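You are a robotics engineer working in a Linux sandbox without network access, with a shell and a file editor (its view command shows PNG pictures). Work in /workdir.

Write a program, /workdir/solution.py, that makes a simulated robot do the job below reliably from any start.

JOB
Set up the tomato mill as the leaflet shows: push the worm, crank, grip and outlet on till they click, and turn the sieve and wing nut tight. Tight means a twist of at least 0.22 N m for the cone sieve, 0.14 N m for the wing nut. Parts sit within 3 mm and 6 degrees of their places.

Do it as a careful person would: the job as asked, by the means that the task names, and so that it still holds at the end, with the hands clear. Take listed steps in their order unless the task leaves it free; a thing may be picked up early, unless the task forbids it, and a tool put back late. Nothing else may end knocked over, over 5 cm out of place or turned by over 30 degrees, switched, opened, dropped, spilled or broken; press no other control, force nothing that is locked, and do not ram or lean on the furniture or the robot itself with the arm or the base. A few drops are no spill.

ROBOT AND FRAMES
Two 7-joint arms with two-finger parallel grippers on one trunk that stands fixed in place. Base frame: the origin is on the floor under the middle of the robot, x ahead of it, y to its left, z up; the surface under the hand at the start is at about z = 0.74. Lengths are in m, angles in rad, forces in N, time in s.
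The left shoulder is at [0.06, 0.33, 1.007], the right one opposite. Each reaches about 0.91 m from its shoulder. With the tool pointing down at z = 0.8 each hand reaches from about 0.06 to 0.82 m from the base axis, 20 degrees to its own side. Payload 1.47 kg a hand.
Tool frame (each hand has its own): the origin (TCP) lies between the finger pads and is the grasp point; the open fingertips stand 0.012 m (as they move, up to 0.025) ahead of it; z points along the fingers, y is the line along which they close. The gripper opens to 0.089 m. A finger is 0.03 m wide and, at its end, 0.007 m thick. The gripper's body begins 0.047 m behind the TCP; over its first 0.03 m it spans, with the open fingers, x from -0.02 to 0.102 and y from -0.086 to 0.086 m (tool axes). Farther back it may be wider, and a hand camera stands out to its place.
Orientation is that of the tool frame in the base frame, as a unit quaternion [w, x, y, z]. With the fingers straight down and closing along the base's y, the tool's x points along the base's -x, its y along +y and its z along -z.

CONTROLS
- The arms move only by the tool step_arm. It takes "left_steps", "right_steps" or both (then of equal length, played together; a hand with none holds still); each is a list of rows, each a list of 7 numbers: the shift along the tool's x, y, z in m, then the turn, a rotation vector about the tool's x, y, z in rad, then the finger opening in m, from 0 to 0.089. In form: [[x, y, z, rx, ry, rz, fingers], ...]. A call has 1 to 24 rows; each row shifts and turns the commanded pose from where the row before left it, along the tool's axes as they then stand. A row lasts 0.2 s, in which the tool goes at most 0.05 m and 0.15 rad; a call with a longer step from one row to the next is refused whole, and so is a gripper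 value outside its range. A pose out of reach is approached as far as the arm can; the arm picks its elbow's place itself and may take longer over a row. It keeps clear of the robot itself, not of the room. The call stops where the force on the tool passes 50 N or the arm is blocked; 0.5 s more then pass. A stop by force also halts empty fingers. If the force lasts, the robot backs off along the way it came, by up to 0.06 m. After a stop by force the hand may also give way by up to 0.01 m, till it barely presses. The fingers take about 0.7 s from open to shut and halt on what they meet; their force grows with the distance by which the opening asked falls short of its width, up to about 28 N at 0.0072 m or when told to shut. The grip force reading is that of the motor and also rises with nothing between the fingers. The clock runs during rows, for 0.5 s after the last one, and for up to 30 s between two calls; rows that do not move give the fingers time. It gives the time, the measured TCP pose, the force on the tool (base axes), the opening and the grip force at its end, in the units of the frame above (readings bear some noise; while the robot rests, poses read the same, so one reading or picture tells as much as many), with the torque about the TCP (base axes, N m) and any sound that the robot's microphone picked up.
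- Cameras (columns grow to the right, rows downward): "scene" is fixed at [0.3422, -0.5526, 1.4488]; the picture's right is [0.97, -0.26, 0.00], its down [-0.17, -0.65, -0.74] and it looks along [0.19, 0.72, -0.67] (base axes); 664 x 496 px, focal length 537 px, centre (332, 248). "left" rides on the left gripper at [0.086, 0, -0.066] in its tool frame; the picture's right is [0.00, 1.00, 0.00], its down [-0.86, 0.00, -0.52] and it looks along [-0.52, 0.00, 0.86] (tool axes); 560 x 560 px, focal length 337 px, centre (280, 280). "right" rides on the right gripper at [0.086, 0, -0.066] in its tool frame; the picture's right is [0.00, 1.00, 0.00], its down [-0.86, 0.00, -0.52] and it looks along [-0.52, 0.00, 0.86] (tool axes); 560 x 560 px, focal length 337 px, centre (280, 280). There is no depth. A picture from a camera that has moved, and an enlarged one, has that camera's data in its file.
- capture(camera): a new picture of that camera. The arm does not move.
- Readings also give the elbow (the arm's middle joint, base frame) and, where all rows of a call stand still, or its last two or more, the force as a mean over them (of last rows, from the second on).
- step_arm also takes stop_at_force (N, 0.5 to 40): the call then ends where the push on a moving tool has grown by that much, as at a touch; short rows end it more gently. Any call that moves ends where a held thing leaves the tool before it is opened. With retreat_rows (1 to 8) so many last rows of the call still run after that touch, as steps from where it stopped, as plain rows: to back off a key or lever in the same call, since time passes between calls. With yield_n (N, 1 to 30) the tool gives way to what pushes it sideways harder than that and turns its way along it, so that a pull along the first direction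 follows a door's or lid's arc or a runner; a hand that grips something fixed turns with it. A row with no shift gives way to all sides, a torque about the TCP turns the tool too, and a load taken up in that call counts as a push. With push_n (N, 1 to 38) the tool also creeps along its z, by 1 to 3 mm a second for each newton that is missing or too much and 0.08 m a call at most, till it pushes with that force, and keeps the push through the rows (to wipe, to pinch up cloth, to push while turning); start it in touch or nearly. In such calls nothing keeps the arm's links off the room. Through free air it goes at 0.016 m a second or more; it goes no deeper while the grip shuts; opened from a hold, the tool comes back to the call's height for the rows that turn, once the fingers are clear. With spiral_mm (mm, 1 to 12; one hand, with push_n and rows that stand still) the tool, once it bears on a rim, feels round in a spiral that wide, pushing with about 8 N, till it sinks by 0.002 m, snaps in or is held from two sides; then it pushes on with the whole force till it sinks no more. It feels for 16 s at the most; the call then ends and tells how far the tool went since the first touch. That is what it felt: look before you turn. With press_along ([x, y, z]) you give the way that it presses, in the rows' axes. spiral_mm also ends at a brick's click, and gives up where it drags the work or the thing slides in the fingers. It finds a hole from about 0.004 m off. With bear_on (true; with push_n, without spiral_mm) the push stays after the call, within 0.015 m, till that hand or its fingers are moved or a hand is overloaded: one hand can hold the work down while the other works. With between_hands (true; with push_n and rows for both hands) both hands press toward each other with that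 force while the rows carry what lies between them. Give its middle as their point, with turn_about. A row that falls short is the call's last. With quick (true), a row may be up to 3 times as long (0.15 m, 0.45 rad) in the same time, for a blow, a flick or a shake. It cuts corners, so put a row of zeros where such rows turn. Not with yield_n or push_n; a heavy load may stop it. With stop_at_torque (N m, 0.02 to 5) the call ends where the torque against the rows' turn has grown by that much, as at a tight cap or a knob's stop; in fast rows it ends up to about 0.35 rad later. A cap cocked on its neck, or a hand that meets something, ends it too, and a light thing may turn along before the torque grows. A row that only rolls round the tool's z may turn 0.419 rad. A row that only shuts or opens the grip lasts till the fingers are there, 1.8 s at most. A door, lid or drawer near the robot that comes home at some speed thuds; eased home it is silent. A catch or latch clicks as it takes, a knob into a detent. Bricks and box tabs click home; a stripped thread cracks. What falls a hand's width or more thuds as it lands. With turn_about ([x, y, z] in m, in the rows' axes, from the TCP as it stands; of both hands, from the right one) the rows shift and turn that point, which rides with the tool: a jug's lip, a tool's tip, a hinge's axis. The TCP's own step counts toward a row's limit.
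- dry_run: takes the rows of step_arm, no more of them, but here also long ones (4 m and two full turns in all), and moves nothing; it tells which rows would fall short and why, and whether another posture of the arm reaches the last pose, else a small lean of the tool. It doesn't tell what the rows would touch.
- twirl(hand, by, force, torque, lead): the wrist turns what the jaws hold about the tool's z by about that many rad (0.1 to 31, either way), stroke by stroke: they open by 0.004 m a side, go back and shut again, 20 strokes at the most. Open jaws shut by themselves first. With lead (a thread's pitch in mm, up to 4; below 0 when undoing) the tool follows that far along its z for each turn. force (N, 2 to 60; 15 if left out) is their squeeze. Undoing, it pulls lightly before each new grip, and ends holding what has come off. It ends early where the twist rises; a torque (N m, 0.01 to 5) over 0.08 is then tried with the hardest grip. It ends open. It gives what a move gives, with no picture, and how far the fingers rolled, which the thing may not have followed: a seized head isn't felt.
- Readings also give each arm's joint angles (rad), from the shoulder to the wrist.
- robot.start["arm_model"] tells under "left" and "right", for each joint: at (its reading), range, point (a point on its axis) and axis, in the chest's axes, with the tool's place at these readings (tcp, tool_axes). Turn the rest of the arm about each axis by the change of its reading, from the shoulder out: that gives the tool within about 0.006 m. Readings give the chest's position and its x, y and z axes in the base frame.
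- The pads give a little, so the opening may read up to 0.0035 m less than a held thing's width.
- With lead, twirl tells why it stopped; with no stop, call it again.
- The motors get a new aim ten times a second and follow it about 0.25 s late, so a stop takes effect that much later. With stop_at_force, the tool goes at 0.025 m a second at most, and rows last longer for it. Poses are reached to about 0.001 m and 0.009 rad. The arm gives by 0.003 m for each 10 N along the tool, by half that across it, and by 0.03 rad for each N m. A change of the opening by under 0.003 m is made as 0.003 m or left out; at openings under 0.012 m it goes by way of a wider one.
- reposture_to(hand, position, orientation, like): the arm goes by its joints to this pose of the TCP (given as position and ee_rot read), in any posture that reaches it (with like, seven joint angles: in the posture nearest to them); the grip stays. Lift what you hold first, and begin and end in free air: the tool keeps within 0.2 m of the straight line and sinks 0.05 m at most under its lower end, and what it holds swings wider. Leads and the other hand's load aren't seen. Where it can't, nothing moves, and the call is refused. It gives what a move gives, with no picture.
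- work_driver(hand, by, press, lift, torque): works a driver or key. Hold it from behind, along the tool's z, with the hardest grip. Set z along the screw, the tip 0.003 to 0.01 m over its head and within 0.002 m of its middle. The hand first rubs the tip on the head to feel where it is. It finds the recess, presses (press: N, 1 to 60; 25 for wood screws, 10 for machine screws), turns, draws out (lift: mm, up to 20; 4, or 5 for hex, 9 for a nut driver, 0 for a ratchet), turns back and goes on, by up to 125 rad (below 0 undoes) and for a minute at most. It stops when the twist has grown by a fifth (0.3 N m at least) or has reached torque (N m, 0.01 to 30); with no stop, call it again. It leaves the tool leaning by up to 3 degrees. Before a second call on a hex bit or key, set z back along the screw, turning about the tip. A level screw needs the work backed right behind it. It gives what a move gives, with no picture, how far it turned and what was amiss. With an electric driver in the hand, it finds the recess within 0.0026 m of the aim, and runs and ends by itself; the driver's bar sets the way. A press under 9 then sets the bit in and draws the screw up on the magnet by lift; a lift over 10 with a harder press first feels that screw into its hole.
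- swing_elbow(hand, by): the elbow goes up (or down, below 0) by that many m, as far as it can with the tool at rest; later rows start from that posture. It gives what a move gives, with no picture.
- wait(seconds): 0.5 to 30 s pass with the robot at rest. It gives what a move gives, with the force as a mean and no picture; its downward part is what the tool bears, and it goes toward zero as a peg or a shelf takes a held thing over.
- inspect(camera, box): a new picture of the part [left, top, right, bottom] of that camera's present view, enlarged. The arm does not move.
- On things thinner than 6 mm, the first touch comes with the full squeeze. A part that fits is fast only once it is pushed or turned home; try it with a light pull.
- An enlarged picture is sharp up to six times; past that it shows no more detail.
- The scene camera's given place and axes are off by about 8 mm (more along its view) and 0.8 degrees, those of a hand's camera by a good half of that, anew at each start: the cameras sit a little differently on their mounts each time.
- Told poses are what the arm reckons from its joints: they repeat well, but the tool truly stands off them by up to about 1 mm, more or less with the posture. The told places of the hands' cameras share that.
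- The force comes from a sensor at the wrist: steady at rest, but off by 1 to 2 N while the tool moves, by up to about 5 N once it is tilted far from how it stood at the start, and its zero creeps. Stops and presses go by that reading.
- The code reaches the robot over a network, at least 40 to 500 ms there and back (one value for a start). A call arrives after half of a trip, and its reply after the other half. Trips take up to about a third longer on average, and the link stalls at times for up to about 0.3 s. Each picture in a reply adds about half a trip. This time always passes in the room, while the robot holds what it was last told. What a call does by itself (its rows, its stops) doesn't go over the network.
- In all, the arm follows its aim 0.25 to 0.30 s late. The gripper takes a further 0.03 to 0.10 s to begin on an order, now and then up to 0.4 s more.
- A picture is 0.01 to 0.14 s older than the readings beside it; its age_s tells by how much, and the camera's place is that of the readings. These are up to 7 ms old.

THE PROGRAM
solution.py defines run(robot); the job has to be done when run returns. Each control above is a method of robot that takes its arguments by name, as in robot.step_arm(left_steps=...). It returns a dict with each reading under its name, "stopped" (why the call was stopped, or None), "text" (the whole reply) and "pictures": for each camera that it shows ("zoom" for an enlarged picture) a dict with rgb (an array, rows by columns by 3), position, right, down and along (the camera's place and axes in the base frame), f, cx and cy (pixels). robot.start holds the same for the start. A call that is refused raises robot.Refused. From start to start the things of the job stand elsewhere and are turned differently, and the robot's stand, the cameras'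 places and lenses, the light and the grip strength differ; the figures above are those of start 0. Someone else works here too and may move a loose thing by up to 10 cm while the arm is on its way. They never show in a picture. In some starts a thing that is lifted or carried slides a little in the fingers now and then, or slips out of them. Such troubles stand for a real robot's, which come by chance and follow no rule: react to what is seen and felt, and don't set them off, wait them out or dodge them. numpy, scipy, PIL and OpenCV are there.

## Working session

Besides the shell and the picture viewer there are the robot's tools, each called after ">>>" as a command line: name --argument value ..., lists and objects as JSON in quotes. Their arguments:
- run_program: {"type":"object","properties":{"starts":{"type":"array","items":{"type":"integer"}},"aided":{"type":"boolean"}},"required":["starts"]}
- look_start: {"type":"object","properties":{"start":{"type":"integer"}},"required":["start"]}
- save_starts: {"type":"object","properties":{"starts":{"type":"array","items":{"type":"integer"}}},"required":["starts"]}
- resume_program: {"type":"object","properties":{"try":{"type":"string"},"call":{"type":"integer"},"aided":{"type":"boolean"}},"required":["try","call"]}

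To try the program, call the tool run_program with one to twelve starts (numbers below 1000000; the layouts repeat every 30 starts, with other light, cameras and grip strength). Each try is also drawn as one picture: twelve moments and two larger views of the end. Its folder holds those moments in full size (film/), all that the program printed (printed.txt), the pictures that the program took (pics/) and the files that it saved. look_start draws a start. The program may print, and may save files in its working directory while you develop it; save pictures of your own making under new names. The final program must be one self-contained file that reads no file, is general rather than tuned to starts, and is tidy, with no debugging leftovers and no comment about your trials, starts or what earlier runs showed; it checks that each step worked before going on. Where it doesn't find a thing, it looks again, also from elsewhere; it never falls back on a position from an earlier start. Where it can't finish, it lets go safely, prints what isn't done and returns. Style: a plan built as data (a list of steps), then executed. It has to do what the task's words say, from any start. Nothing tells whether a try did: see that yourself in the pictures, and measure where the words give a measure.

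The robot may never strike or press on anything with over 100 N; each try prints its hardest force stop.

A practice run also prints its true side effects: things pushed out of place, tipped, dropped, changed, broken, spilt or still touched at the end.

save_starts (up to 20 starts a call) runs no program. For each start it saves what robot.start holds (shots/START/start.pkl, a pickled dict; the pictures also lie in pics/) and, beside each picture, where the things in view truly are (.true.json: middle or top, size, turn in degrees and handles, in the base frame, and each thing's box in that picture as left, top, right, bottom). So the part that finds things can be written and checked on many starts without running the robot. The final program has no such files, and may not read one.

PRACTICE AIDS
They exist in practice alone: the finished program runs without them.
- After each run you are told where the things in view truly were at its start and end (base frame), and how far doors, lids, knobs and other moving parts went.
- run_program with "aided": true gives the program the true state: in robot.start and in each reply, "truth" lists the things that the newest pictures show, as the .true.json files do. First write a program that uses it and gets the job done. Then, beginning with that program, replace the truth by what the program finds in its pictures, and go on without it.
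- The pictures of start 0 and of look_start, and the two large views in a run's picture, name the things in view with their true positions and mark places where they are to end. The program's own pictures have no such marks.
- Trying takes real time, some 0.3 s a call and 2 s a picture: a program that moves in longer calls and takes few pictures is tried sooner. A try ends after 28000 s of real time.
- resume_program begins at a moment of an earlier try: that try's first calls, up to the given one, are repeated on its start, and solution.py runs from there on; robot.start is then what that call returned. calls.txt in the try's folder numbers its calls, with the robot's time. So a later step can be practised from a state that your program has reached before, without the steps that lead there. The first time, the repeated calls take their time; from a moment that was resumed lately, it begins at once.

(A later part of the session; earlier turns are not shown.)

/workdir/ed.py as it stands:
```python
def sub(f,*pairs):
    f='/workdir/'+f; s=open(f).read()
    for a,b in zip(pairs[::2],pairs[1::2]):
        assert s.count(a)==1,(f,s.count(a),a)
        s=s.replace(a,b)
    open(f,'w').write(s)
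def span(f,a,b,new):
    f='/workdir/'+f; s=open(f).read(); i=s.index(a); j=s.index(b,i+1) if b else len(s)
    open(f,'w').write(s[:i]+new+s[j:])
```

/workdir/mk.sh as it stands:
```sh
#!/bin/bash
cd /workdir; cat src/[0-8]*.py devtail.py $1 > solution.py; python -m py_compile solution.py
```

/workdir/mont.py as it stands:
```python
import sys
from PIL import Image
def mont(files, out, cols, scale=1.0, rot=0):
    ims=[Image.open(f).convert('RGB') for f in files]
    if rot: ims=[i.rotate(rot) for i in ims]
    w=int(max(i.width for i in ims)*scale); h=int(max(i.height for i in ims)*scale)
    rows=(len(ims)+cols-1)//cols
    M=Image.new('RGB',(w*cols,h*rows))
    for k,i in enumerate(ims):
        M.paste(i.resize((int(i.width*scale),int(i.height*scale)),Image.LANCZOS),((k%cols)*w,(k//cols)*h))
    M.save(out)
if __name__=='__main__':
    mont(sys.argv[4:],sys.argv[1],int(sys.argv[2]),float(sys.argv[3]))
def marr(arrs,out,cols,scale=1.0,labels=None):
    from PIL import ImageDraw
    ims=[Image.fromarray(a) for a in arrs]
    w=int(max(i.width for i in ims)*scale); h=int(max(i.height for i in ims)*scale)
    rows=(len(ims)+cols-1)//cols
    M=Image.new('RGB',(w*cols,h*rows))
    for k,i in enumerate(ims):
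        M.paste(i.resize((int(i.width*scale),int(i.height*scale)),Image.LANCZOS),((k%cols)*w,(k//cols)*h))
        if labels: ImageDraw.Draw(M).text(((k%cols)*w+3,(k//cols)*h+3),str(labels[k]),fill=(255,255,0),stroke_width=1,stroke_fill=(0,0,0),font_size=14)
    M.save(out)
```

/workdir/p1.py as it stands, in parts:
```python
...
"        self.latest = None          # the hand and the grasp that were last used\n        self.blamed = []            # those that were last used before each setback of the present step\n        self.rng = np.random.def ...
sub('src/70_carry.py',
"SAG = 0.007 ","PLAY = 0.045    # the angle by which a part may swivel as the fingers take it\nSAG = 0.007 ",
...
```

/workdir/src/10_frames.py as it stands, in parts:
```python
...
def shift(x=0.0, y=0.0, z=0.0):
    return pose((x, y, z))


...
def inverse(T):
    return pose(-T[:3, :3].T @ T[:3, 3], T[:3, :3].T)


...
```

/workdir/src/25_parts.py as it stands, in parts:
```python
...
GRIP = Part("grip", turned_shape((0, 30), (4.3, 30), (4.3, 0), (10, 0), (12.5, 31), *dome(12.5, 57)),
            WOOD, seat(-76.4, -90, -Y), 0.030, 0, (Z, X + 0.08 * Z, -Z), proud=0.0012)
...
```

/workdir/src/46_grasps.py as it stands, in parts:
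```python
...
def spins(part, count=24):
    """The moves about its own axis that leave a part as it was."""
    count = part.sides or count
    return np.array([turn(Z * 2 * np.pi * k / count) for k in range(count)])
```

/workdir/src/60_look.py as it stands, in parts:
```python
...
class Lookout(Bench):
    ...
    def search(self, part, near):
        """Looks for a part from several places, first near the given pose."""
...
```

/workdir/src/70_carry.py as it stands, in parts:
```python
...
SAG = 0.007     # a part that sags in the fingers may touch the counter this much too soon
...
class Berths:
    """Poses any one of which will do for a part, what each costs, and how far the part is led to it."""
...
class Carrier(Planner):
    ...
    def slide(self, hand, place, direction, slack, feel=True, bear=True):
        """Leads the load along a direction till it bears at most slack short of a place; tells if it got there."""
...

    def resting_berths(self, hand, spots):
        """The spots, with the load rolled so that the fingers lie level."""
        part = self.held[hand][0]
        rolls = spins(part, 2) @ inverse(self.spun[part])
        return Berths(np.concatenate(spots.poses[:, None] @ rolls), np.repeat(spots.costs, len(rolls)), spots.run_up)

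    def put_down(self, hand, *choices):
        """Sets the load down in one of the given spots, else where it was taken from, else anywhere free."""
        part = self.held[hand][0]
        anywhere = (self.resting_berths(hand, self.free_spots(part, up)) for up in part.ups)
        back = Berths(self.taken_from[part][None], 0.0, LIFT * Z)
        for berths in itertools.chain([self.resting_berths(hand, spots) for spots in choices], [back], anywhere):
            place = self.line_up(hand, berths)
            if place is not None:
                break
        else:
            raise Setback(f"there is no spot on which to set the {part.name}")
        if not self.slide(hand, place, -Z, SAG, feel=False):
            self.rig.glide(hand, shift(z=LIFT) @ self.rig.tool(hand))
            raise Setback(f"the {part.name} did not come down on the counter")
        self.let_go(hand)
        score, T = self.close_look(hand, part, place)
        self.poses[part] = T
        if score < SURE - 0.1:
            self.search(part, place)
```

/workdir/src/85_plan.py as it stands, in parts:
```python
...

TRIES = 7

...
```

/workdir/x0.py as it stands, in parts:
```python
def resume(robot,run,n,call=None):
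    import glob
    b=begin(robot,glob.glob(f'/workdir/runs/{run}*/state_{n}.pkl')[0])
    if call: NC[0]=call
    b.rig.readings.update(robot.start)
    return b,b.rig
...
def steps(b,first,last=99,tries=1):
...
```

```bash
cd /workdir && grep -v "^    " runs/065_start11/log.txt | grep -v "twist\|handling" | cut -c1-170 | head -60
```

```text
[397] > search (wing nut .)
[401] close_look right wing nut 0.2 [522.94  59.42 752.34] moved [ 2.7  13.79]
[402] close_look right wing nut 0.24 [505.94  49.39 752.35] moved [3.19 6.93]
[403] close_look right wing nut 0.48 [513.56 289.06 749.93] moved [7.83 7.74]
[404] close_look right wing nut 0.59 [516.35  52.06 749.71] moved [ 0.81 10.44]
[405] close_look right wing nut 0.24 [299.77 -13.54 749.99] moved [1.51 8.09]
[406] close_look right wing nut 0.4 [296.23  71.5  750.02] moved [ 2.55 25.9 ]
[406] ===== turn the wing nut tight
[406] > put_on (wing nut)
[406] < boxed_in (wing nut) () cpu 0.0
[406] > set_aside (wing nut (. .) .)
[406] > pick (wing nut Way(0.85 right w42 tilt65 at [ -83. -104. -121.] z [ 0.03  0.4  -0.92]
[410] close_look right wing nut 0.59 [515.78  51.64 749.42] moved [1.24 5.29]
[412] close_look right wing nut 0.63 [516.22  51.46 749.45] moved [1.3  9.45]
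[412] < glance (right) False cpu 0.4
[414] close_look left sieve 0.75 [493.03 295.3  794.44] moved [0.76 0.  ]
[414] < glance (left) False cpu 0.4
turn the wing nut tight: the fingers did not close on the wing nut
[420] SNAPSHOT setback real 93s cpu 57s
[420] > put_on (wing nut)
[420] < boxed_in (wing nut) () cpu 0.0
[420] > set_aside (wing nut (. .) .)
[420] > pick (wing nut Way(0.92 right w42 tilt90 at [ -84. -105. -122.] z [-0.   -0.07 -1.  ]
[423] close_look right wing nut 0.72 [515.45  52.89 748.86] moved [ 3.32 13.87]
[424] < glance (right) False cpu 0.2
[426] close_look left sieve 0.74 [493.   295.24 794.43] moved [0.82 0.  ]
[426] < glance (left) False cpu 0.6
[432] load wing nut 0.7332540555525499 change in tool [ 0.64 -0.12  1.18 -0.58 -0.37 -0.34] middle [ -85.86 -115.13  -82.39]
[432] TRUTH wing nut [ -85.76 -113.67  -82.05] yaw -171.0 tilt 90 {}
[432] > put_down (right .)
[432] > line_up (right .)
[435] load wing nut 0.7869084601760038 change in tool [ 0.15 -0.16 -0.07 -0.52 -0.24 -0.23] middle [-189.52  -60.43  -96.81]
[435] TRUTH wing nut [-189.76  -58.67  -96.05] yaw -150.0 tilt 89 {}
[436] < line_up (right .) . cpu 1.0
[436] > slide (right . . .)
[438] < slide (right . . .) True cpu 0.0
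[441] close_look right wing nut 0.74 [409.38 108.45 749.4 ] moved [ 1.5  10.51]
[441] < set_aside (wing nut (. .) .) True cpu 23.6
[441] > set_aside (wing nut (. .) .)
[441] > pick (wing nut Way(1.00 right w42 tilt50 at [-198.  -50. -120.] z [-0.33  0.57 -0.76]
[444] close_look right wing nut 0.76 [408.29 110.51 750.17] moved [2.38 1.24]
[445] < glance (right) False cpu 0.2
[447] close_look left sieve 0.76 [493.03 295.31 794.44] moved [0.75 0.  ]
[448] close_look left wing nut 0.65 [408.94 108.37 749.36] moved [0.36 0.7 ]
[448] < glance (left) False cpu 0.7
turn the wing nut tight: the fingers did not close on the wing nut
[454] SNAPSHOT setback real 247s cpu 148s
[454] > put_on (wing nut)
[454] < boxed_in (wing nut) () cpu 0.0
[454] > set_aside (wing nut (. .) .)
[454] > pick (wing nut Way(0.98 left w42 tilt50 at [-199.  -47. -120.] z [-0.32  0.55 -0.77])
[462] close_look left wing nut 0.17 [405.04 113.63 749.63] moved [4.3  9.97]
[462] > search (wing nut .)
[466] close_look left wing nut 0.27 [396.68 162.42 752.33] moved [0.57 5.68]
[467] close_look left wing nut 0.18 [409.93 169.13 752.35] moved [ 1.94 11.65]
[468] close_look left wing nut 0.24 [295.58  51.52 752.35] moved [0.93 3.14]
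[469] close_look left wing nut 0.7 [396.86 165.55 749.71] moved [1.76 6.83]
turn the wing nut tight: a part has been moved
[469] SNAPSHOT setback real 336s cpu 201s
[469] > put_on (wing nut)
```

```bash
cd /workdir && ./sh 065_start11 415 420 170;  ./sh 065_start11 449 454 170; grep -v "^    " runs/065_start11/log.txt | grep -v "twist\|handling" | cut -c1-150 | sed -n 61,100p; cd runs/065_start11;  python ../../mont.py /tmp/m.png 4 0.7 410_look* 423_look* 444_look* 448_look*
```

```text
 415 s r p=[ -82.11 -146.15 -56.94] F=[ 0.9 -0.2 -1.4] g=54.0/0.1 
 416 s r {'stop_at_force': 5} p=[ -84.22 -128.81 -100.02] F=[ 0.9 -0.2 -1.5] g=54.0/0.0 
 417 s r {'stop_at_force': 4} p=[ -83.32 -128.41 -101.42] F=[ 0.8 -0.5 -1.9] g=54.0/0.0 
 418 s r p=[ -81.71 -127.52 -96.62] F=[ 0.7 -0.8 5.1] g=28.8/27.1 
 419 s r p=[ -81.81 -127.82 -96.42] F=[ 0.7 -0.1 -1.4] g=54.3/0.1 
 420 s r p=[ -82.51 -150.76 -50.44] F=[ 1.4 0. -1.5] g=54.3/0.1 
turn the wing nut tight: the fingers did not close on the wing nut
[420] SNAPSHOT setback real 93s cpu 57s
[420] > put_on (wing nut)
[420] < boxed_in (wing nut) () cpu 0.0
[420] < handling (wing nut . . ()) (Way(inf) Way(inf)) cpu 0.6
[420] < handling (wing nut . . (hopper cup pusher dish sieve outlet grip)) (Way(inf) Way(inf)) cpu 0.3
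[420] < handling (wing nut . . ()) (Way(0.44 right w20 tilt40 at [-210. -60. -130.] z [-0.32 0.56 -0.77]) Way(0.57 right w20 tilt40 at [ -0. -80. 0.] z [ 0.45 0.77 -0.45]
[420] < handling (wing nut . . ()) (Way(inf) Way(inf)) cpu 0.5
[420] < handling (wing nut . . (hopper cup pusher dish sieve outlet grip)) (Way(inf) Way(inf)) cpu 0.4
[420] < handling (wing nut . . () (. . . . . . . . . . . . . . . . . . . . . (Way(0.98 right w42 tilt50 at [-196. -49. -120.] z [-0.32 0.56 -0.77]) Way(1.98 right w42 til
[420] > set_aside (wing nut (. .) .)
[420] < handling (wing nut . . () (. . . . . . . . . . . . . . . . . . . . . (Way(inf) Way(inf)) cpu 15.1
[420] < handling (wing nut . . () (. . . . . . . . . . . . . . . . . . . . . (Way(0.92 right w42 tilt90 at [ -84. -105. -122.] z [-0. -0.07 -1. ]) Way(4.10 right w42 tilt
[420] > pick (wing nut Way(0.92 right w42 tilt90 at [ -84. -105. -122.] z [-0. -0.07 -1. ]
 449 s r p=[-168.49 -98.65 -64.06] F=[ 1. -0.3 -1.7] g=52.9/0.1 
 450 s r {'stop_at_force': 5} p=[-185.59 -70.49 -101.82] F=[ 0.9 -0.1 -1.9] g=52.9/0.1 
 451 s r {'stop_at_force': 4} p=[-184.59 -71.29 -100.52] F=[ 0.6 0.7 -2.2] g=52.9/0.1 
 452 s r p=[-185.09 -70.99 -101.22] F=[ 0.6 -0.2 -1.4] g=0.0/22.5 
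 453 s r p=[-184.59 -70.89 -101.92] F=[ 0.8 0.1 -1.9] g=53.5/0.0 
 454 s r p=[-164.79 -104.97 -54.57] F=[ 0.8 0.1 -2.1] g=53.5/0.2 
turn the wing nut tight: the fingers did not close on the wing nut
[454] SNAPSHOT setback real 247s cpu 148s
[454] > put_on (wing nut)
[454] < boxed_in (wing nut) () cpu 0.0
[454] < handling (wing nut . . ()) (Way(inf) Way(inf)) cpu 0.6
[454] < handling (wing nut . . (hopper cup pusher dish sieve outlet grip)) (Way(inf) Way(inf)) cpu 0.4
[454] < handling (wing nut . . ()) (Way(0.39 right w20 tilt40 at [-210. -60. -130.] z [-0.32 0.56 -0.77]) Way(0.67 right w20 tilt40 at [ -0. -80. 0.] z [ 0.45 0.77 -0.45]
[454] < handling (wing nut . . (hopper cup pusher dish sieve outlet grip)) (Way(0.39 right w20 tilt40 at [-210. -60. -130.] z [-0.32 0.56 -0.77]) Way(0.67 right w20 tilt4
[454] < handling (wing nut . . ()) (Way(inf) Way(inf)) cpu 0.4
[454] < handling (wing nut . . (hopper cup pusher dish sieve outlet grip)) (Way(inf) Way(inf)) cpu 0.4
[454] < handling (wing nut . . () (. . . . . . . . . . . . . . . . . . . . . (Way(1.04 left w42 tilt50 at [-190. -72. -120.] z [ 0. -0.64 -0.77]) Way(2.10 left w42 tilt50
[454] > set_aside (wing nut (. .) .)
[454] < handling (wing nut . . () (. . . . . . . . . . . . . . . . . . . . . (Way(0.98 left w42 tilt50 at [-199. -47. -120.] z [-0.32 0.55 -0.77]) Way(2.10 left w42 tilt5
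[454] < handling (wing nut . . () (. . . . . . . . . . . . . . . . . . . . . (Way(0.82 right w42 tilt65 at [-199. -47. -120.] z [-0.21 0.36 -0.91]) Way(4.31 right w42 til
[454] > pick (wing nut Way(0.98 left w42 tilt50 at [-199. -47. -120.] z [-0.32 0.55 -0.77])
[469] < boxed_in (wing nut) () cpu 0.0
[469] > set_aside (wing nut (. .) .)
[469] > pick (wing nut Way(0.98 left w42 tilt65 at [-206.  -15. -121.] z [-0.06 -0.36 -0.93])
[474] close_look left wing nut 0.76 [396.55 163.55 749.32] moved [2.09 4.12]
[475] < glance (left) False cpu 0.1
[476] < glance (right) False cpu 0.1
[481] load wing nut 0.8186733594043595 change in tool [-0.77 -0.18  0.79 -0.28 -0.    0.58] middle [-205.01   -6.16  -81.53]
[481] TRUTH wing nut [-205.76   -4.67  -81.05] yaw 171.0 tilt 90 {}
[481] > put_down (left .)
[481] > line_up (left .)
[484] load wing nut 0.8062615450428599 change in tool [-0.13 -0.1   0.25 -0.26 -0.08 -0.22] middle [-209.49  -59.93  -93.03]
[484] TRUTH wing nut [-210.76  -60.67  -92.05] yaw 126.0 tilt 0 {}
[485] < line_up (left .) . cpu 0.9
[485] > slide (left . . .)
[487] < slide (left . . .) True cpu 0.0
[490] close_look left wing nut 0.79 [391.26 108.8  752.19] moved [0.55 0.04]
[490] < set_aside (wing nut (. .) .) True cpu 26.7
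[490] > pick (wing nut Way(0.52 right w20 tilt40 at [-209.  -60. -130.] z [-0.38  0.52 -0.77]
[497] close_look right wing nut 0.78 [388.88 109.18 752.35] moved [2.41 0.23]
[499] close_look right hopper 0.78 [406.12 554.15 778.09] moved [5.12 0.  ]
[499] < glance (right) False cpu 0.3
[501] close_look left sieve 0.75 [493.4  295.31 794.45] moved [0.71 0.  ]
[502] close_look left wing nut 0.67 [389.45 107.47 752.14] moved [2.25 0.59]
[502] < glance (left) False cpu 0.8
[507] load wing nut 0.7736637834861948 change in tool [-0.5   0.04 -0.7   0.25 -0.24  0.1 ] middle [-211.72  -60.27  -77.28]
[507] TRUTH wing nut [-211.76  -60.67  -77.05] yaw 126.0 tilt 0 {}
[507] > line_up (right .)
[507] REFUSED reposture_to was refused: it found no way there; nothing moved
[512] load wing nut 0.8232545280228609 change in tool [ 0.47  0.04 -0.81  0.22 -0.01 -0.09] middle [   0.57 -115.74   -0.44]
[512] TRUTH wing nut [   0.24 -114.67   -0.05] yaw 0.0 tilt 90 {}
[513] < line_up (right .) . cpu 0.9
[513] > slide (right . . . True True)
[515] < slide (right . . . True True) True cpu 0.0
[515] > tighten (wing nut)
[518] on mill wing nut 0.76 210 [-0.05 -0.23  3.82] tilt 0.8 roll 49.9 middle [ -0.14 -92.77  -0.07]
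[518] TRUTH wing nut [ -0.76 -92.67  -0.05] yaw 0.0 tilt 90 {}
[518] < turning_way (wing nut . ()) Way(0.59 right w20 tilt55 at [ -0. -78.   0.] z [ 0.67  0.57 -0.47]) cpu 2.7
[518] < turning_way (wing nut . (hopper cup pusher dish sieve outlet grip)) Way(0.59 right w20 tilt55 at [ -0. -78.   0.] z [ 0.67  0.57 -0.47]) cpu 2
[579] > check (wing nut)
[582] on mill wing nut 0.79 187 [-0.14 -0.17  0.31] tilt 0.2 roll 49.7 middle [ -0.17 -89.26   0.09]
```

View /tmp/m.png

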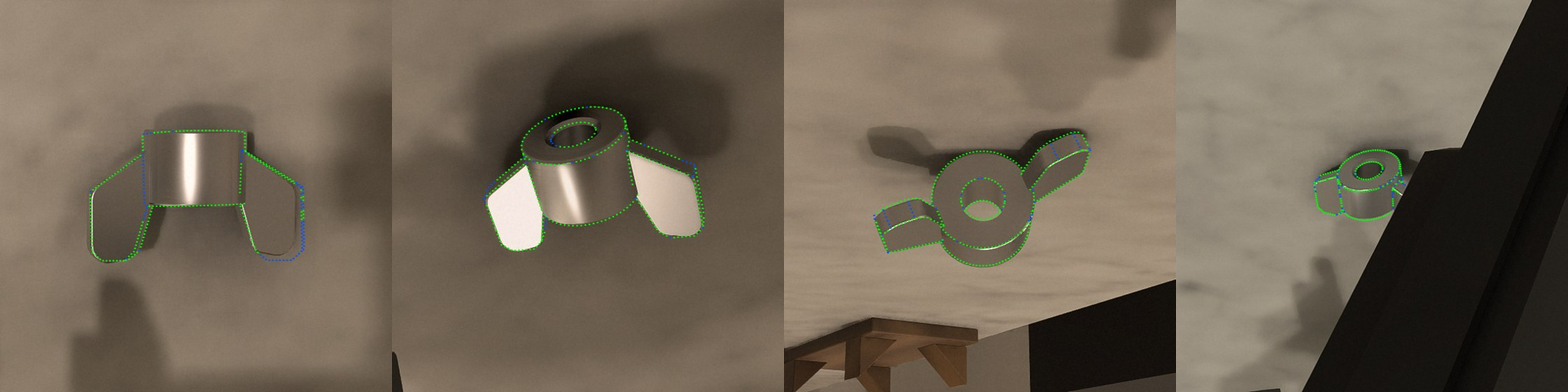

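```bash
cd /workdir && sed -i 's/^TRIES = 7/TRIES = 10/' src/85_plan.py && cat > e3.py <<'EOF'
def run(robot):
    b,r=resume(robot,'063_start7',729)
    b.search(GRIP,b.poses[GRIP])
    steps(b,GRIP,GRIP,5)
EOF
./mk.sh "x0.py e3.py"; tail -2 runs/063_start7/calls.txt; grep -n "by_score" src/*.py | wc -l
```

```text
730 1445.4 s reposture_to
731 1446.6 s wait
7
```

>>> resume_program --try "063_start7" --call 729 --aided true

```text
start 7: the program ran to its end; ended at 1592 s after 95 calls; force stops 0; side effects: tm grip is still touched; picture: runs/066_start7/film.png
truly, at the start (base frame, m): brass bush middle [0.446, -0.123, 0.745], turned -7.0 degrees; red hopper middle [0.506, 0.422, 0.778], turned -13.0 degrees; beech pusher middle [0.591, -0.01, 0.796], turned -75.0 degrees; sauce dish middle [0.679, 0.249, 0.758], turned -96.0 degrees; skin cup middle [0.703, 0.136, 0.763], turned 84.0 degrees; white worm middle [0.419, 0.148, 0.766], turned 89.0 degrees; cone sieve middle [0.542, 0.295, 0.794], turned 162.0 degrees; skin outlet middle [0.764, 0.054, 0.759], turned 105.0 degrees; mill crank middle [0.434, -0.057, 0.752], turned 4.0 degrees; wing nut middle [0.575, 0.164, 0.753], turned -23.0 degrees; crank grip middle [0.53, -0.096, 0.768], turned 110.0 degrees; worm rest middle [0.419, 0.138, 0.751], turned -91.0 degrees; oak stave middle [0.545, -0.249, 0.801], turned -180.0 degrees; oak stave middle [0.545, -0.301, 0.801], turned -180.0 degrees; oak stave middle [0.585, -0.249, 0.801], turned -180.0 degrees; strainer disc middle [0.44, -0.265, 0.752], turned 90.0 degrees
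truly, at the end (base frame, m): brass bush middle [0.65, -0.032, 0.87], turned 0.0 degrees; beech pusher middle [0.421, 0.279, 0.796], turned 0.0 degrees; sauce dish middle [0.679, 0.25, 0.758], turned -95.0 degrees; skin cup middle [0.741, 0.399, 0.763], turned 175.0 degrees; white worm middle [0.65, 0.044, 0.87], turned -180.0 degrees; cone sieve middle [0.542, 0.295, 0.794], turned 162.0 degrees; skin outlet middle [0.521, 0.079, 0.759], turned 60.0 degrees; mill crank middle [0.65, -0.062, 0.825], turned 180.0 degrees; wing nut middle [0.65, -0.07, 0.87], turned 0.0 degrees; crank grip middle [0.616, 0.051, 0.799], turned 117.0 degrees; worm rest middle [0.418, 0.138, 0.751], turned -91.0 degrees; oak stave middle [0.625, -0.249, 0.801], turned -180.0 degrees; tomato mill leaflet middle [0.922, 0.097, 0.873], turned -92.0 degrees; oak stave middle [0.585, -0.249, 0.801], turned -180.0 degrees; oak stave middle [0.665, -0.249, 0.801], turned -180.0 degrees; oak stave middle [0.545, -0.249, 0.801], turned -180.0 degrees
```

```bash
cd /workdir && grep -v "^    " runs/066_start7/log.txt | grep -v "twist\|handling\|boxed_in" | cut -c1-150 | head -70; ls runs/066_start7/*.jpg | xargs -n1 basename | tr '\n' ' '
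```

```text
[729] > search (grip .)
[733] close_look right grip 0.3 [601.18  39.6  768.53] moved [1.1 0. ]
[734] close_look right grip 0.3 [601.11  39.6  768.54] moved [1.07 0.  ]
[735] close_look right grip 0.38 [344.27 177.81 752.41] moved [1.59 2.8 ]
[736] close_look right grip 0.45 [344.25 133.25 752.27] moved [0.85 1.42]
[737] close_look right grip 0.28 [344.11 105.37 752.3 ] moved [0.87 1.21]
[741] close_look right grip 0.39 [602.    39.04 768.47] moved [1.69 0.  ]
[742] close_look right grip 0.79 [619.59  46.93 753.13] moved [1.22 4.16]
[742] ===== push the grip on till it clicks
[742] > put_on (grip)
[742] > set_aside (grip (. . .) .)
[742] < set_aside (grip (. . .) .) False cpu 31.6
[742] > set_aside (grip (.))
[742] < set_aside (grip (.)) False cpu 23.5
[742] > pick (grip Way(1.86 left w59 tilt95 at [ -56.   17. -120.] z [ 0.45 -0.55 -0.71]))
[750] close_look left grip 0.45 [615.96  50.51 751.97] moved [2.78 5.6 ]
[752] close_look left grip 0.46 [615.94  49.55 753.23] moved [4.33 2.28]
[752] < glance (left) False cpu 0.4
[754] close_look right grip 0.7 [622.17  50.7  753.54] moved [4.74 1.38]
[754] < glance (right) False cpu 0.4
[759] load grip 0.86481947842249 change in tool [-9.47 -0.38 -1.57  3.7  -0.    2.56] middle [-58.86  59.44 -67.2 ]
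[759] TRUTH crank grip [-58.27  60.3  -67.77] yaw 111.0 tilt 85 {}
[759] > put_down (left .)
[759] > line_up (left .)
[759] > line_up (left .)
[759] > line_up (left .)
[759] > line_up (left .)
[759] > line_up (left .)
push the grip on till it clicks: there is no spot on which to set the grip
[759] SNAPSHOT setback real 997s cpu 126s
[760] load grip 0.8717976526170003 change in tool [ 0.2   0.14 -0.09  0.49 -0.39  0.28] middle [-58.76  59.42 -67.18]
[760] TRUTH crank grip [-58.27  59.3  -67.77] yaw 111.0 tilt 85 {}
[760] > put_on (grip)
[760] > line_up (left .)
[760] > put_down (left)
[760] > line_up (left .)
[763] load grip 0.8863053482728367 change in tool [ 0.14  0.05 -0.04  0.19 -0.43  0.  ] middle [-34.75  31.88 -77.17]
[763] TRUTH crank grip [-34.27  32.3  -76.77] yaw 116.0 tilt 84 {}
[765] < line_up (left .) . cpu 0.6
[765] > slide (left . . .)
[775] < slide (left . . .) False cpu 0.0
push the grip on till it clicks: the grip did not come down on the counter
[776] SNAPSHOT setback real 1017s cpu 127s
[777] load grip 0.8761317092444437 change in tool [ 0.04  0.07 -0.01  0.21 -0.18 -0.1 ] middle [-34.56  32.18 -70.01]
[777] TRUTH crank grip [-34.27  32.3  -69.77] yaw 116.0 tilt 84 {}
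[777] > put_on (grip)
[777] > line_up (left .)
[777] > put_down (left)
[777] > line_up (left .)
[780] load grip 0.884139010368789 change in tool [ 0.07  0.02 -0.01  0.1  -0.25 -0.03] middle [-34.8   31.37 -76.98]
[780] TRUTH crank grip [-34.27  31.3  -76.77] yaw 116.0 tilt 84 {}
[781] < line_up (left .) . cpu 0.6
[781] > slide (left . . .)
[791] < slide (left . . .) False cpu 0.0
push the grip on till it clicks: the grip did not come down on the counter
[792] SNAPSHOT setback real 1036s cpu 128s
[793] load grip 0.8711177492593727 change in tool [ 0.03  0.03 -0.01  0.07 -0.05 -0.05] middle [-33.78  31.22 -71.13]
[793] TRUTH crank grip [-33.27  31.3  -70.77] yaw 116.0 tilt 84 {}
[793] > put_on (grip)
[793] > line_up (left .)
[793] > put_down (left)
[793] > line_up (left .)
[796] load grip 0.8845281666573269 change in tool [ 0.02  0.02  0.01  0.08 -0.14 -0.04] middle [-34.46  31.32 -77.26]
[796] TRUTH crank grip [-34.27  31.3  -76.77] yaw 116.0 tilt 84 {}
[797] < line_up (left .) . cpu 0.6
[797] > slide (left . . .)
[807] < slide (left . . .) False cpu 0.0
push the grip on till it clicks: the grip did not come down on the counter
[808] SNAPSHOT setback real 1054s cpu 129s
[809] load grip 0.8785393771754758 change in tool [ 0.03  0.01 -0.    0.04 -0.12 -0.03] middle [-34.98  31.01 -70.99]
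733_look_grip.jpg 734_look_grip.jpg 735_look_grip.jpg 736_look_grip.jpg 737_look_grip.jpg 741_look_grip.jpg 742_look_grip.jpg 750_look_grip.jpg 752_look_grip.jpg 754_look_grip.jpg 759_load_grip.jpg 760_load_grip.jpg 763_load_grip.jpg 777_load_grip.jpg 780_load_grip.jpg 793_load_grip.jpg 796_load_grip.jpg 809_load_grip.jpg 812_load_grip.jpg 
```

```bash
cd /workdir && ./sh 066_start7 755 776 170 | grep -v "line_up\|handling" | head -40; cd runs/066_start7; ls film | head -20; python ../../mont.py /tmp/m.png 4 0.7 742_look* 750_look* 759_load* 763_load*
```

```text
 755 s l p=[-60.16 59.11 -63.84] F=[-1. -0.7 0.1] g=69.2/0.1 
 756 s l {'stop_at_force': 5} p=[-37.12 33.91 -96.91] F=[-1. -0.6 0. ] g=69.2/0.0 
 757 s l p=[-37.32 34.11 -97.01] F=[-1. -0.5 0. ] g=60.7/27.6 
 758 s l {'stop_at_force': 8} p=[-64.85 66.73 -54.55] F=[-0.9 -0.4 -0.1] g=60.7/27.4 
[759] load grip 0.86 change in tool [-9.47 -0.38 -1.57 3.7 -0. 2.56] middle [-58.86 59.44 -67.2 ]
[759] TRUTH crank grip [-58.27 60.3 -67.77] yaw 111.0 tilt 85 {}
[759] > put_down (left .)
push the grip on till it clicks: there is no spot on which to set the grip
[759] SNAPSHOT setback real 997s cpu 126s
[760] load grip 0.87 change in tool [ 0.2 0.14 -0.09 0.49 -0.39 0.28] middle [-58.76 59.42 -67.18]
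[760] TRUTH crank grip [-58.27 59.3 -67.77] yaw 111.0 tilt 85 {}
[760] > put_on (grip)
[760] > put_down (left)
 761 rp l p=[-41.45 37.73 -64.68] F=[-0.9 -0.9 -0.2] g=60.7/27.6 dq 0.07 
 762 wait l {'seconds': 0.5} p=[-41.55 37.93 -64.38] F=[-1. -0.7 -0.2] g=60.7/27.5 
[763] load grip 0.88 change in tool [ 0.14 0.05 -0.04 0.19 -0.43 0. ] middle [-34.75 31.88 -77.17]
[763] TRUTH crank grip [-34.27 32.3 -76.77] yaw 116.0 tilt 84 {}
 764 s l p=[-40.96 36.51 -70.26] F=[-1. -0.6 0.1] g=60.7/27.6 
 765 s l p=[-41.36 38.51 -70.46] F=[-0.9 -0.5 0.1] g=60.7/27.5 
[765] > slide (left . . .)
 766 s l {'stop_at_force': 4} p=[-40.97 38.68 -96.66] F=[-1.2 -0.6 0.7] g=60.7/27.9 STOP | stopped in row 17 (left hand): the force on the tool changed by as much as was 
 767 s l {'push_n': 2.3, 'yield_n': 6} p=[-40.97 38.68 -96.76] F=[-1.1 -0.8 2.8] g=60.7/27.8 
 768 s l {'stop_at_force': 4} p=[-41.07 38.78 -96.76] F=[-0.9 -0.7 1. ] g=60.7/28.3 STOP | stopped in row 3 (left hand): the force on the tool changed by as much as was a
 769 s l {'push_n': 2.3, 'yield_n': 6} p=[-41.17 38.78 -96.76] F=[-0.7 -0.8 0.9] g=60.7/27.8 
 770 s l {'stop_at_force': 4} p=[-41.17 38.88 -96.76] F=[-0.9 -0.6 0.9] g=60.7/27.9 STOP | stopped in row 3 (left hand): the force on the tool changed by as much as was a
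 771 s l {'push_n': 2.3, 'yield_n': 6} p=[-41.17 38.88 -96.76] F=[-1.1 -0.7 2.7] g=60.7/28.3 
 772 s l {'stop_at_force': 4} p=[-41.27 38.98 -96.76] F=[-0.7 -0.7 1.1] g=60.7/28.3 STOP | stopped in row 3 (left hand): the force on the tool changed by as much as was a
 773 s l {'push_n': 2.3, 'yield_n': 6} p=[-41.27 38.98 -96.76] F=[-1.2 -0.6 2.6] g=60.7/27.8 
 774 s l {'stop_at_force': 4} p=[-41.37 39.08 -96.76] F=[-0.7 -0.5 1. ] g=60.7/27.6 STOP | stopped in row 3 (left hand): the force on the tool changed by as much as was a
 775 s l {'push_n': 2.3, 'yield_n': 6} p=[-40.87 38.88 -96.76] F=[-0.9 -0.7 0.7] g=60.7/27.5 
[775] < slide (left . . .) False cpu 0.0
 776 s l p=[-41.36 38.73 -56.96] F=[-1. -0.9 0.1] g=60.7/28.0 
push the grip on till it clicks: the grip did not come down on the counter
[776] SNAPSHOT setback real 1017s cpu 127s
00_0s.png
01_45s.png
02_114s.png
03_168s.png
04_234s.png
05_338s.png
06_551s.png
07_764s.png
08_996s.png
09_1169s.png
10_1367s.png
11_1592s.png
```

View /tmp/m.png

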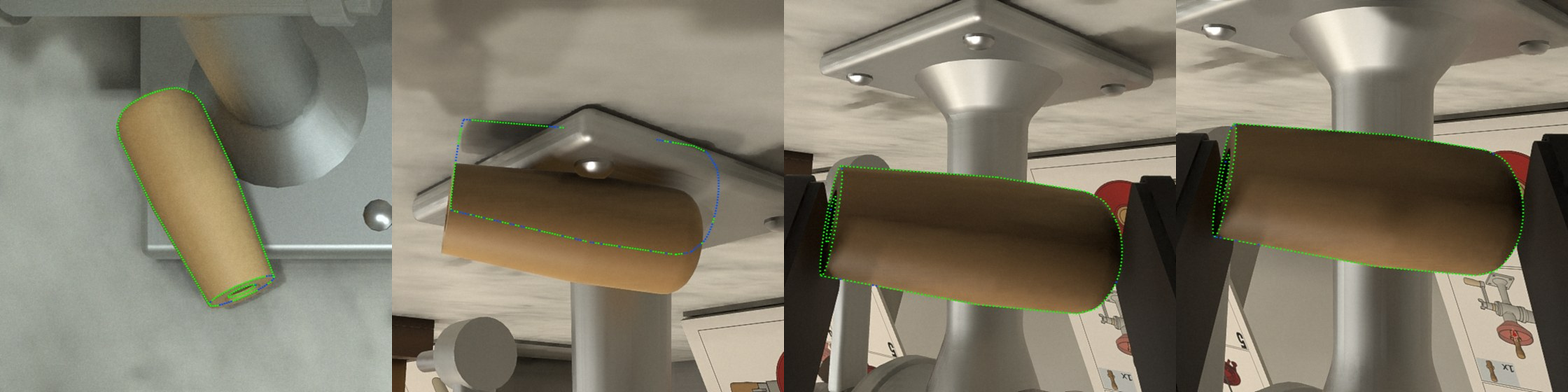

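```bash
cd /workdir && cat > /tmp/p.py <<'EOF'
from ed import *
span('src/70_carry.py','    def resting_berths(self','    def put_down(self','''    def resting_berths(self, hand, spots):
        """The spots, with the load rolled so that the fingers lie level; if they need it, it may stay a little high."""
        part = self.held[hand][0]
        rolls = spins(part, 2) @ inverse(self.spun[part])
        poses, costs = np.concatenate(spots.poses[:, None] @ rolls), np.repeat(spots.costs, len(rolls))
        return Berths(np.concatenate([shift(z=height) @ poses for height in (0, 0.005, 0.012)]),
                      np.concatenate([costs, costs + 10, costs + 15]), spots.run_up)

''')
sub('src/70_carry.py','self.slide(hand, place, -Z, SAG, feel=False)','self.slide(hand, place, -Z, SAG * np.clip(len(self.blamed), 1, 3), feel=False)')
EOF
PYTHONPATH=. python /tmp/p.py; ./mk.sh "x0.py e3.py"; grep -n "def crowding" -A5 src/*.py
```

```text
src/42_body.py:47:def crowding(clearance, ample):
src/42_body.py-48-    """The cost of a clearance: none when it is ample, endless when nothing is left of it."""
src/42_body.py-49-    return np.where(clearance > 0, np.maximum(1 - clearance / ample, 0) ** 2, np.inf)
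src/42_body.py-50-
src/42_body.py-51-
src/42_body.py-52-class Arm(Chain):
```

>>> resume_program --try "063_start7" --call 729 --aided true

```text
start 7: the program ran to its end; ended at 1558 s after 78 calls; force stops 0; side effects: none; picture: runs/067_start7/film.png
truly, at the start (base frame, m): brass bush middle [0.446, -0.123, 0.745], turned -7.0 degrees; red hopper middle [0.506, 0.422, 0.778], turned -13.0 degrees; beech pusher middle [0.591, -0.01, 0.796], turned -75.0 degrees; sauce dish middle [0.679, 0.249, 0.758], turned -96.0 degrees; skin cup middle [0.703, 0.136, 0.763], turned 84.0 degrees; white worm middle [0.419, 0.148, 0.766], turned 89.0 degrees; cone sieve middle [0.542, 0.295, 0.794], turned 162.0 degrees; skin outlet middle [0.764, 0.054, 0.759], turned 105.0 degrees; mill crank middle [0.434, -0.057, 0.752], turned 4.0 degrees; wing nut middle [0.575, 0.164, 0.753], turned -23.0 degrees; crank grip middle [0.53, -0.096, 0.768], turned 110.0 degrees; worm rest middle [0.419, 0.138, 0.751], turned -91.0 degrees; oak stave middle [0.545, -0.249, 0.801], turned -180.0 degrees; oak stave middle [0.545, -0.301, 0.801], turned -180.0 degrees; oak stave middle [0.585, -0.249, 0.801], turned -180.0 degrees; strainer disc middle [0.44, -0.265, 0.752], turned 90.0 degrees
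truly, at the end (base frame, m): brass bush middle [0.65, -0.032, 0.87], turned 0.0 degrees; red hopper middle [0.506, 0.422, 0.778], turned -13.0 degrees; beech pusher middle [0.421, 0.279, 0.796], turned 0.0 degrees; sauce dish middle [0.679, 0.25, 0.758], turned -95.0 degrees; skin cup middle [0.741, 0.399, 0.763], turned 175.0 degrees; white worm middle [0.65, 0.044, 0.87], turned -180.0 degrees; cone sieve middle [0.542, 0.295, 0.794], turned 162.0 degrees; skin outlet middle [0.521, 0.079, 0.759], turned 60.0 degrees; mill crank middle [0.65, -0.062, 0.825], turned 179.0 degrees; wing nut middle [0.65, -0.07, 0.87], turned 0.0 degrees; crank grip middle [0.649, -0.086, 0.78], turned 0.0 degrees; oak stave middle [0.585, -0.249, 0.801], turned -180.0 degrees; oak stave middle [0.625, -0.249, 0.801], turned -180.0 degrees; oak stave middle [0.545, -0.249, 0.801], turned -180.0 degrees; oak stave middle [0.665, -0.249, 0.801], turned -180.0 degrees; oak stave middle [0.705, -0.249, 0.801], turned -180.0 degrees
```

```bash
cd /workdir && rm -rf src_067 && cp -r src src_067 && cat src/[0-9]*.py > solution.py && python -m py_compile solution.py && awk 'length>120' solution.py | wc -l; python -m pyflakes solution.py 2>&1 | head
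```

```text
10
python3.13: No module named pyflakes
```

>>> run_program --starts '[30,31,32]'

```text
start 30: the program ran to its end; ended at 1204 s after 655 calls; force stops 0; side effects: none; picture: runs/068_start30/film.png
truly, at the start (base frame, m): brass bush middle [0.642, -0.153, 0.745], turned -153.0 degrees; red hopper middle [0.436, 0.389, 0.778], turned 28.0 degrees; beech pusher middle [0.498, -0.118, 0.796], turned 177.0 degrees; sauce dish middle [0.658, 0.298, 0.758], turned 63.0 degrees; skin cup middle [0.721, 0.121, 0.763], turned 150.0 degrees; white worm middle [0.431, 0.171, 0.766], turned 88.0 degrees; cone sieve middle [0.515, 0.238, 0.794], turned 109.0 degrees; skin outlet middle [0.631, 0.141, 0.759], turned -26.0 degrees; mill crank middle [0.501, -0.019, 0.752], turned -9.0 degrees; wing nut middle [0.377, -0.179, 0.753], turned 72.0 degrees; crank grip middle [0.706, -0.13, 0.768], turned -20.0 degrees; oak stave middle [0.545, -0.249, 0.801], turned -180.0 degrees; worm rest middle [0.431, 0.16, 0.751], turned -92.0 degrees; oak stave middle [0.585, -0.249, 0.801], turned -180.0 degrees; oak stave middle [0.545, -0.301, 0.801], turned -180.0 degrees; strainer disc middle [0.44, -0.265, 0.752], turned 90.0 degrees
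truly, at the end (base frame, m): brass bush middle [0.65, -0.032, 0.87], turned 180.0 degrees; red hopper middle [0.65, 0.018, 0.945], turned -90.0 degrees; beech pusher middle [0.65, 0.017, 0.958], turned 178.0 degrees; sauce dish middle [0.65, 0.121, 0.758], turned 90.0 degrees; skin cup middle [0.651, 0.206, 0.763], turned 73.0 degrees; cone sieve middle [0.65, 0.12, 0.87], turned 0.0 degrees; skin outlet middle [0.65, 0.184, 0.87], turned 0.0 degrees; mill crank middle [0.65, -0.062, 0.825], turned 177.0 degrees; wing nut middle [0.65, -0.07, 0.87], turned -180.0 degrees; crank grip middle [0.65, -0.086, 0.78], turned 0.0 degrees; oak stave middle [0.545, -0.249, 0.801], turned -180.0 degrees; oak spacer middle [0.425, -0.37, 0.755], turned 90.0 degrees; oak stave middle [0.585, -0.301, 0.801], turned -180.0 degrees; oak stave middle [0.585, -0.249, 0.801], turned -180.0 degrees; strainer disc middle [0.44, -0.265, 0.752], turned 90.0 degrees; oak stave middle [0.625, -0.301, 0.801], turned -180.0 degrees
slide the bush on the shaft: the bush left the fingers
The tomato mill is set up.

start 31: the program ran to its end; ended at 1180 s after 598 calls; force stops 0; side effects: none; picture: runs/068_start31/film.png
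truly, at the start (base frame, m): brass bush middle [0.59, 0.159, 0.745], turned -16.0 degrees; red hopper middle [0.447, 0.643, 0.778], turned 162.0 degrees; beech pusher middle [0.48, 0.334, 0.796], turned 136.0 degrees; sauce dish middle [0.671, 0.673, 0.758], turned 100.0 degrees; skin cup middle [0.458, 0.255, 0.763], turned 5.0 degrees; white worm middle [0.397, 0.427, 0.766], turned 87.0 degrees; cone sieve middle [0.639, 0.543, 0.794], turned 164.0 degrees; skin outlet middle [0.72, 0.403, 0.759], turned 152.0 degrees; mill crank middle [0.494, 0.12, 0.752], turned 34.0 degrees; wing nut middle [0.345, 0.188, 0.753], turned 12.0 degrees; crank grip middle [0.718, 0.319, 0.768], turned 68.0 degrees; worm rest middle [0.397, 0.417, 0.751], turned -93.0 degrees; oak stave middle [0.495, 0.001, 0.801], turned -180.0 degrees; oak stave middle [0.495, -0.051, 0.801], turned -180.0 degrees; oak stave middle [0.535, 0.001, 0.801], turned -180.0 degrees; oak stave middle [0.535, -0.051, 0.801], turned -180.0 degrees
truly, at the end (base frame, m): brass bush middle [0.6, 0.218, 0.87], turned -180.0 degrees; red hopper middle [0.6, 0.269, 0.945], turned 70.0 degrees; beech pusher middle [0.599, 0.269, 0.958], turned -179.0 degrees; sauce dish middle [0.599, 0.371, 0.758], turned 91.0 degrees; skin cup middle [0.6, 0.458, 0.763], turned 36.0 degrees; cone sieve middle [0.6, 0.371, 0.87], turned 0.0 degrees; skin outlet middle [0.6, 0.434, 0.87], turned 0.0 degrees; mill crank middle [0.6, 0.188, 0.825], turned 0.0 degrees; wing nut middle [0.6, 0.18, 0.87], turned 0.0 degrees; crank grip middle [0.601, 0.164, 0.78], turned -180.0 degrees; oak stave middle [0.495, -0.051, 0.801], turned -180.0 degrees; oak stave middle [0.495, 0.001, 0.801], turned -180.0 degrees; oak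 stave middle [0.535, -0.051, 0.801], turned -180.0 degrees; worm rest middle [0.397, 0.417, 0.751], turned -93.0 degrees; oak stave middle [0.535, 0.001, 0.801], turned -180.0 degrees; oak spacer middle [0.375, -0.12, 0.755], turned 90.0 degrees
The tomato mill is set up.

start 32: the program ran to its end; ended at 1526 s after 823 calls; force stops 0; side effects: none; picture: runs/068_start32/film.png
truly, at the start (base frame, m): brass bush middle [0.71, 0.117, 0.745], turned 73.0 degrees; red hopper middle [0.427, 0.629, 0.778], turned -71.0 degrees; beech pusher middle [0.637, 0.107, 0.796], turned -113.0 degrees; sauce dish middle [0.711, 0.555, 0.758], turned -45.0 degrees; skin cup middle [0.543, 0.343, 0.763], turned 157.0 degrees; white worm middle [0.398, 0.385, 0.766], turned 87.0 degrees; cone sieve middle [0.506, 0.458, 0.794], turned -178.0 degrees; skin outlet middle [0.668, 0.373, 0.759], turned -119.0 degrees; mill crank middle [0.528, 0.253, 0.752], turned 6.0 degrees; wing nut middle [0.539, 0.155, 0.753], turned 41.0 degrees; crank grip middle [0.445, 0.115, 0.768], turned 44.0 degrees; oak stave middle [0.545, -0.049, 0.801], turned -180.0 degrees; worm rest middle [0.397, 0.374, 0.751], turned -93.0 degrees; oak stave middle [0.545, -0.101, 0.801], turned -180.0 degrees; oak stave middle [0.585, -0.049, 0.801], turned -180.0 degrees; strainer disc middle [0.44, -0.065, 0.752], turned 90.0 degrees
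truly, at the end (base frame, m): brass bush middle [0.65, 0.168, 0.87], turned 0.0 degrees; red hopper middle [0.65, 0.218, 0.945], turned -146.0 degrees; beech pusher middle [0.651, 0.218, 0.958], turned -142.0 degrees; sauce dish middle [0.65, 0.321, 0.758], turned -90.0 degrees; skin cup middle [0.651, 0.408, 0.763], turned 172.0 degrees; cone sieve middle [0.65, 0.321, 0.87], turned 0.0 degrees; skin outlet middle [0.65, 0.384, 0.87], turned 0.0 degrees; mill crank middle [0.65, 0.138, 0.825], turned 5.0 degrees; wing nut middle [0.65, 0.13, 0.87], turned 0.0 degrees; crank grip middle [0.65, 0.114, 0.78], turned 0.0 degrees; oak stave middle [0.545, -0.101, 0.801], turned -180.0 degrees; oak stave middle [0.545, -0.049, 0.801], turned -180.0 degrees; worm rest middle [0.398, 0.374, 0.751], turned -92.0 degrees; oak stave middle [0.585, -0.101, 0.801], turned -180.0 degrees; oak spacer middle [0.425, -0.17, 0.755], turned 90.0 degrees; oak stave middle [0.585, -0.049, 0.801], turned -180.0 degrees
push the worm in till it clicks: a part has been moved
turn the sieve tight: the sieve did not come down on the counter
turn the sieve tight: the sieve did not come down on the counter
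turn the sieve tight: the sieve would not go on as it sat in the fingers
The tomato mill is set up.
```

```bash
cd /workdir; ls runs/068_start32 runs/068_start32/film; ls runs/068_start32/pics/*.png | wc -l; head -c 600 runs/068_start32/calls.txt; ls runs/068_start32/pics/*.png | xargs -n1 basename | sort -n | tr '\n' ' ' | sed 's/.png//g;s/_zoom/z/g;s/_left/l/g;s/_right/r/g' | cut -c1-1800
```

```text
runs/068_start32:
calls.txt
film
film.png
pics
printed.txt
solution.py

runs/068_start32/film:
00_0s.png
01_38s.png
02_114s.png
03_168s.png
04_256s.png
05_365s.png
06_507s.png
07_726s.png
08_996s.png
09_1164s.png
10_1358s.png
11_1526s.png
180
1 1.3 s capture
2 1.4 s capture
3 6.5 s reposture_to
4 7.6 s wait
5 7.7 s capture
6 7.8 s inspect
7 9.8 s reposture_to
8 10.9 s wait
9 10.9 s capture
10 11.1 s inspect
11 13.4 s reposture_to
12 14.5 s wait
13 16.6 s reposture_to
14 17.6 s wait
15 17.7 s capture
16 17.8 s inspect
17 20.2 s reposture_to
18 24.0 s reposture_to
19 25.1 s wait
20 25.1 s capture
21 25.3 s inspect
22 27.2 s reposture_to
23 28.9 s reposture_to
24 30.0 s wait
25 30.1 s capture
26 33.2 s reposture_to
27 34.3 s wait
28 34.4 s capture
29 37.4 s inspect
30 38.4 s inspect
31 39.3 s inspect
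32 39.8 s inspect
33 40.5 s inspec000l 000r 000_scene 001l 002r 006r 007z 010r 011z 017l 018z 023l 024z 029l 033r 034z 035z 037z 038z 039z 040z 041z 042z 044z 046z 048z 056z 057l 058z 061l 062z 067z 068l 069r 070z 071z 079z 084z 094z 102z 116z 122z 123l 124r 125z 131z 138z 144z 157z 158r 159l 160z 165z 175z 183z 184z 192z 193l 194r 195z 196z 203z 207z 218z 222z 225z 243z 248z 249l 250r 255z 258z 265z 269z 270l 275z 283z 289z 364z 369z 370r 371l 376z 380z 386z 391z 392r 393l 398z 404z 418z 426z 427l 428r 433z 441z 444z 451z 465z 468z 481z 487z 491z 497z 507z 527z 542z 550r 551z 552z 553z 554z 562z 563l 564r 565z 570z 575z 576z 587z 600z 606z 611z 612l 613r 618z 623z 632z 659z 664z 665l 666r 671z 679z 690z 698z 699l 700r 707z 713z 720z 721z 726z 727l 728r 729z 734z 738z 741z 751z 752z 757z 758l 759r 765z 769z 778z 779z 783z 784l 785r 790z 795z 798z 805z 811z 812l 813r 818z 826z 835z 836z 837z 838z 848z 855z 856z 866z 873z 874z 
```

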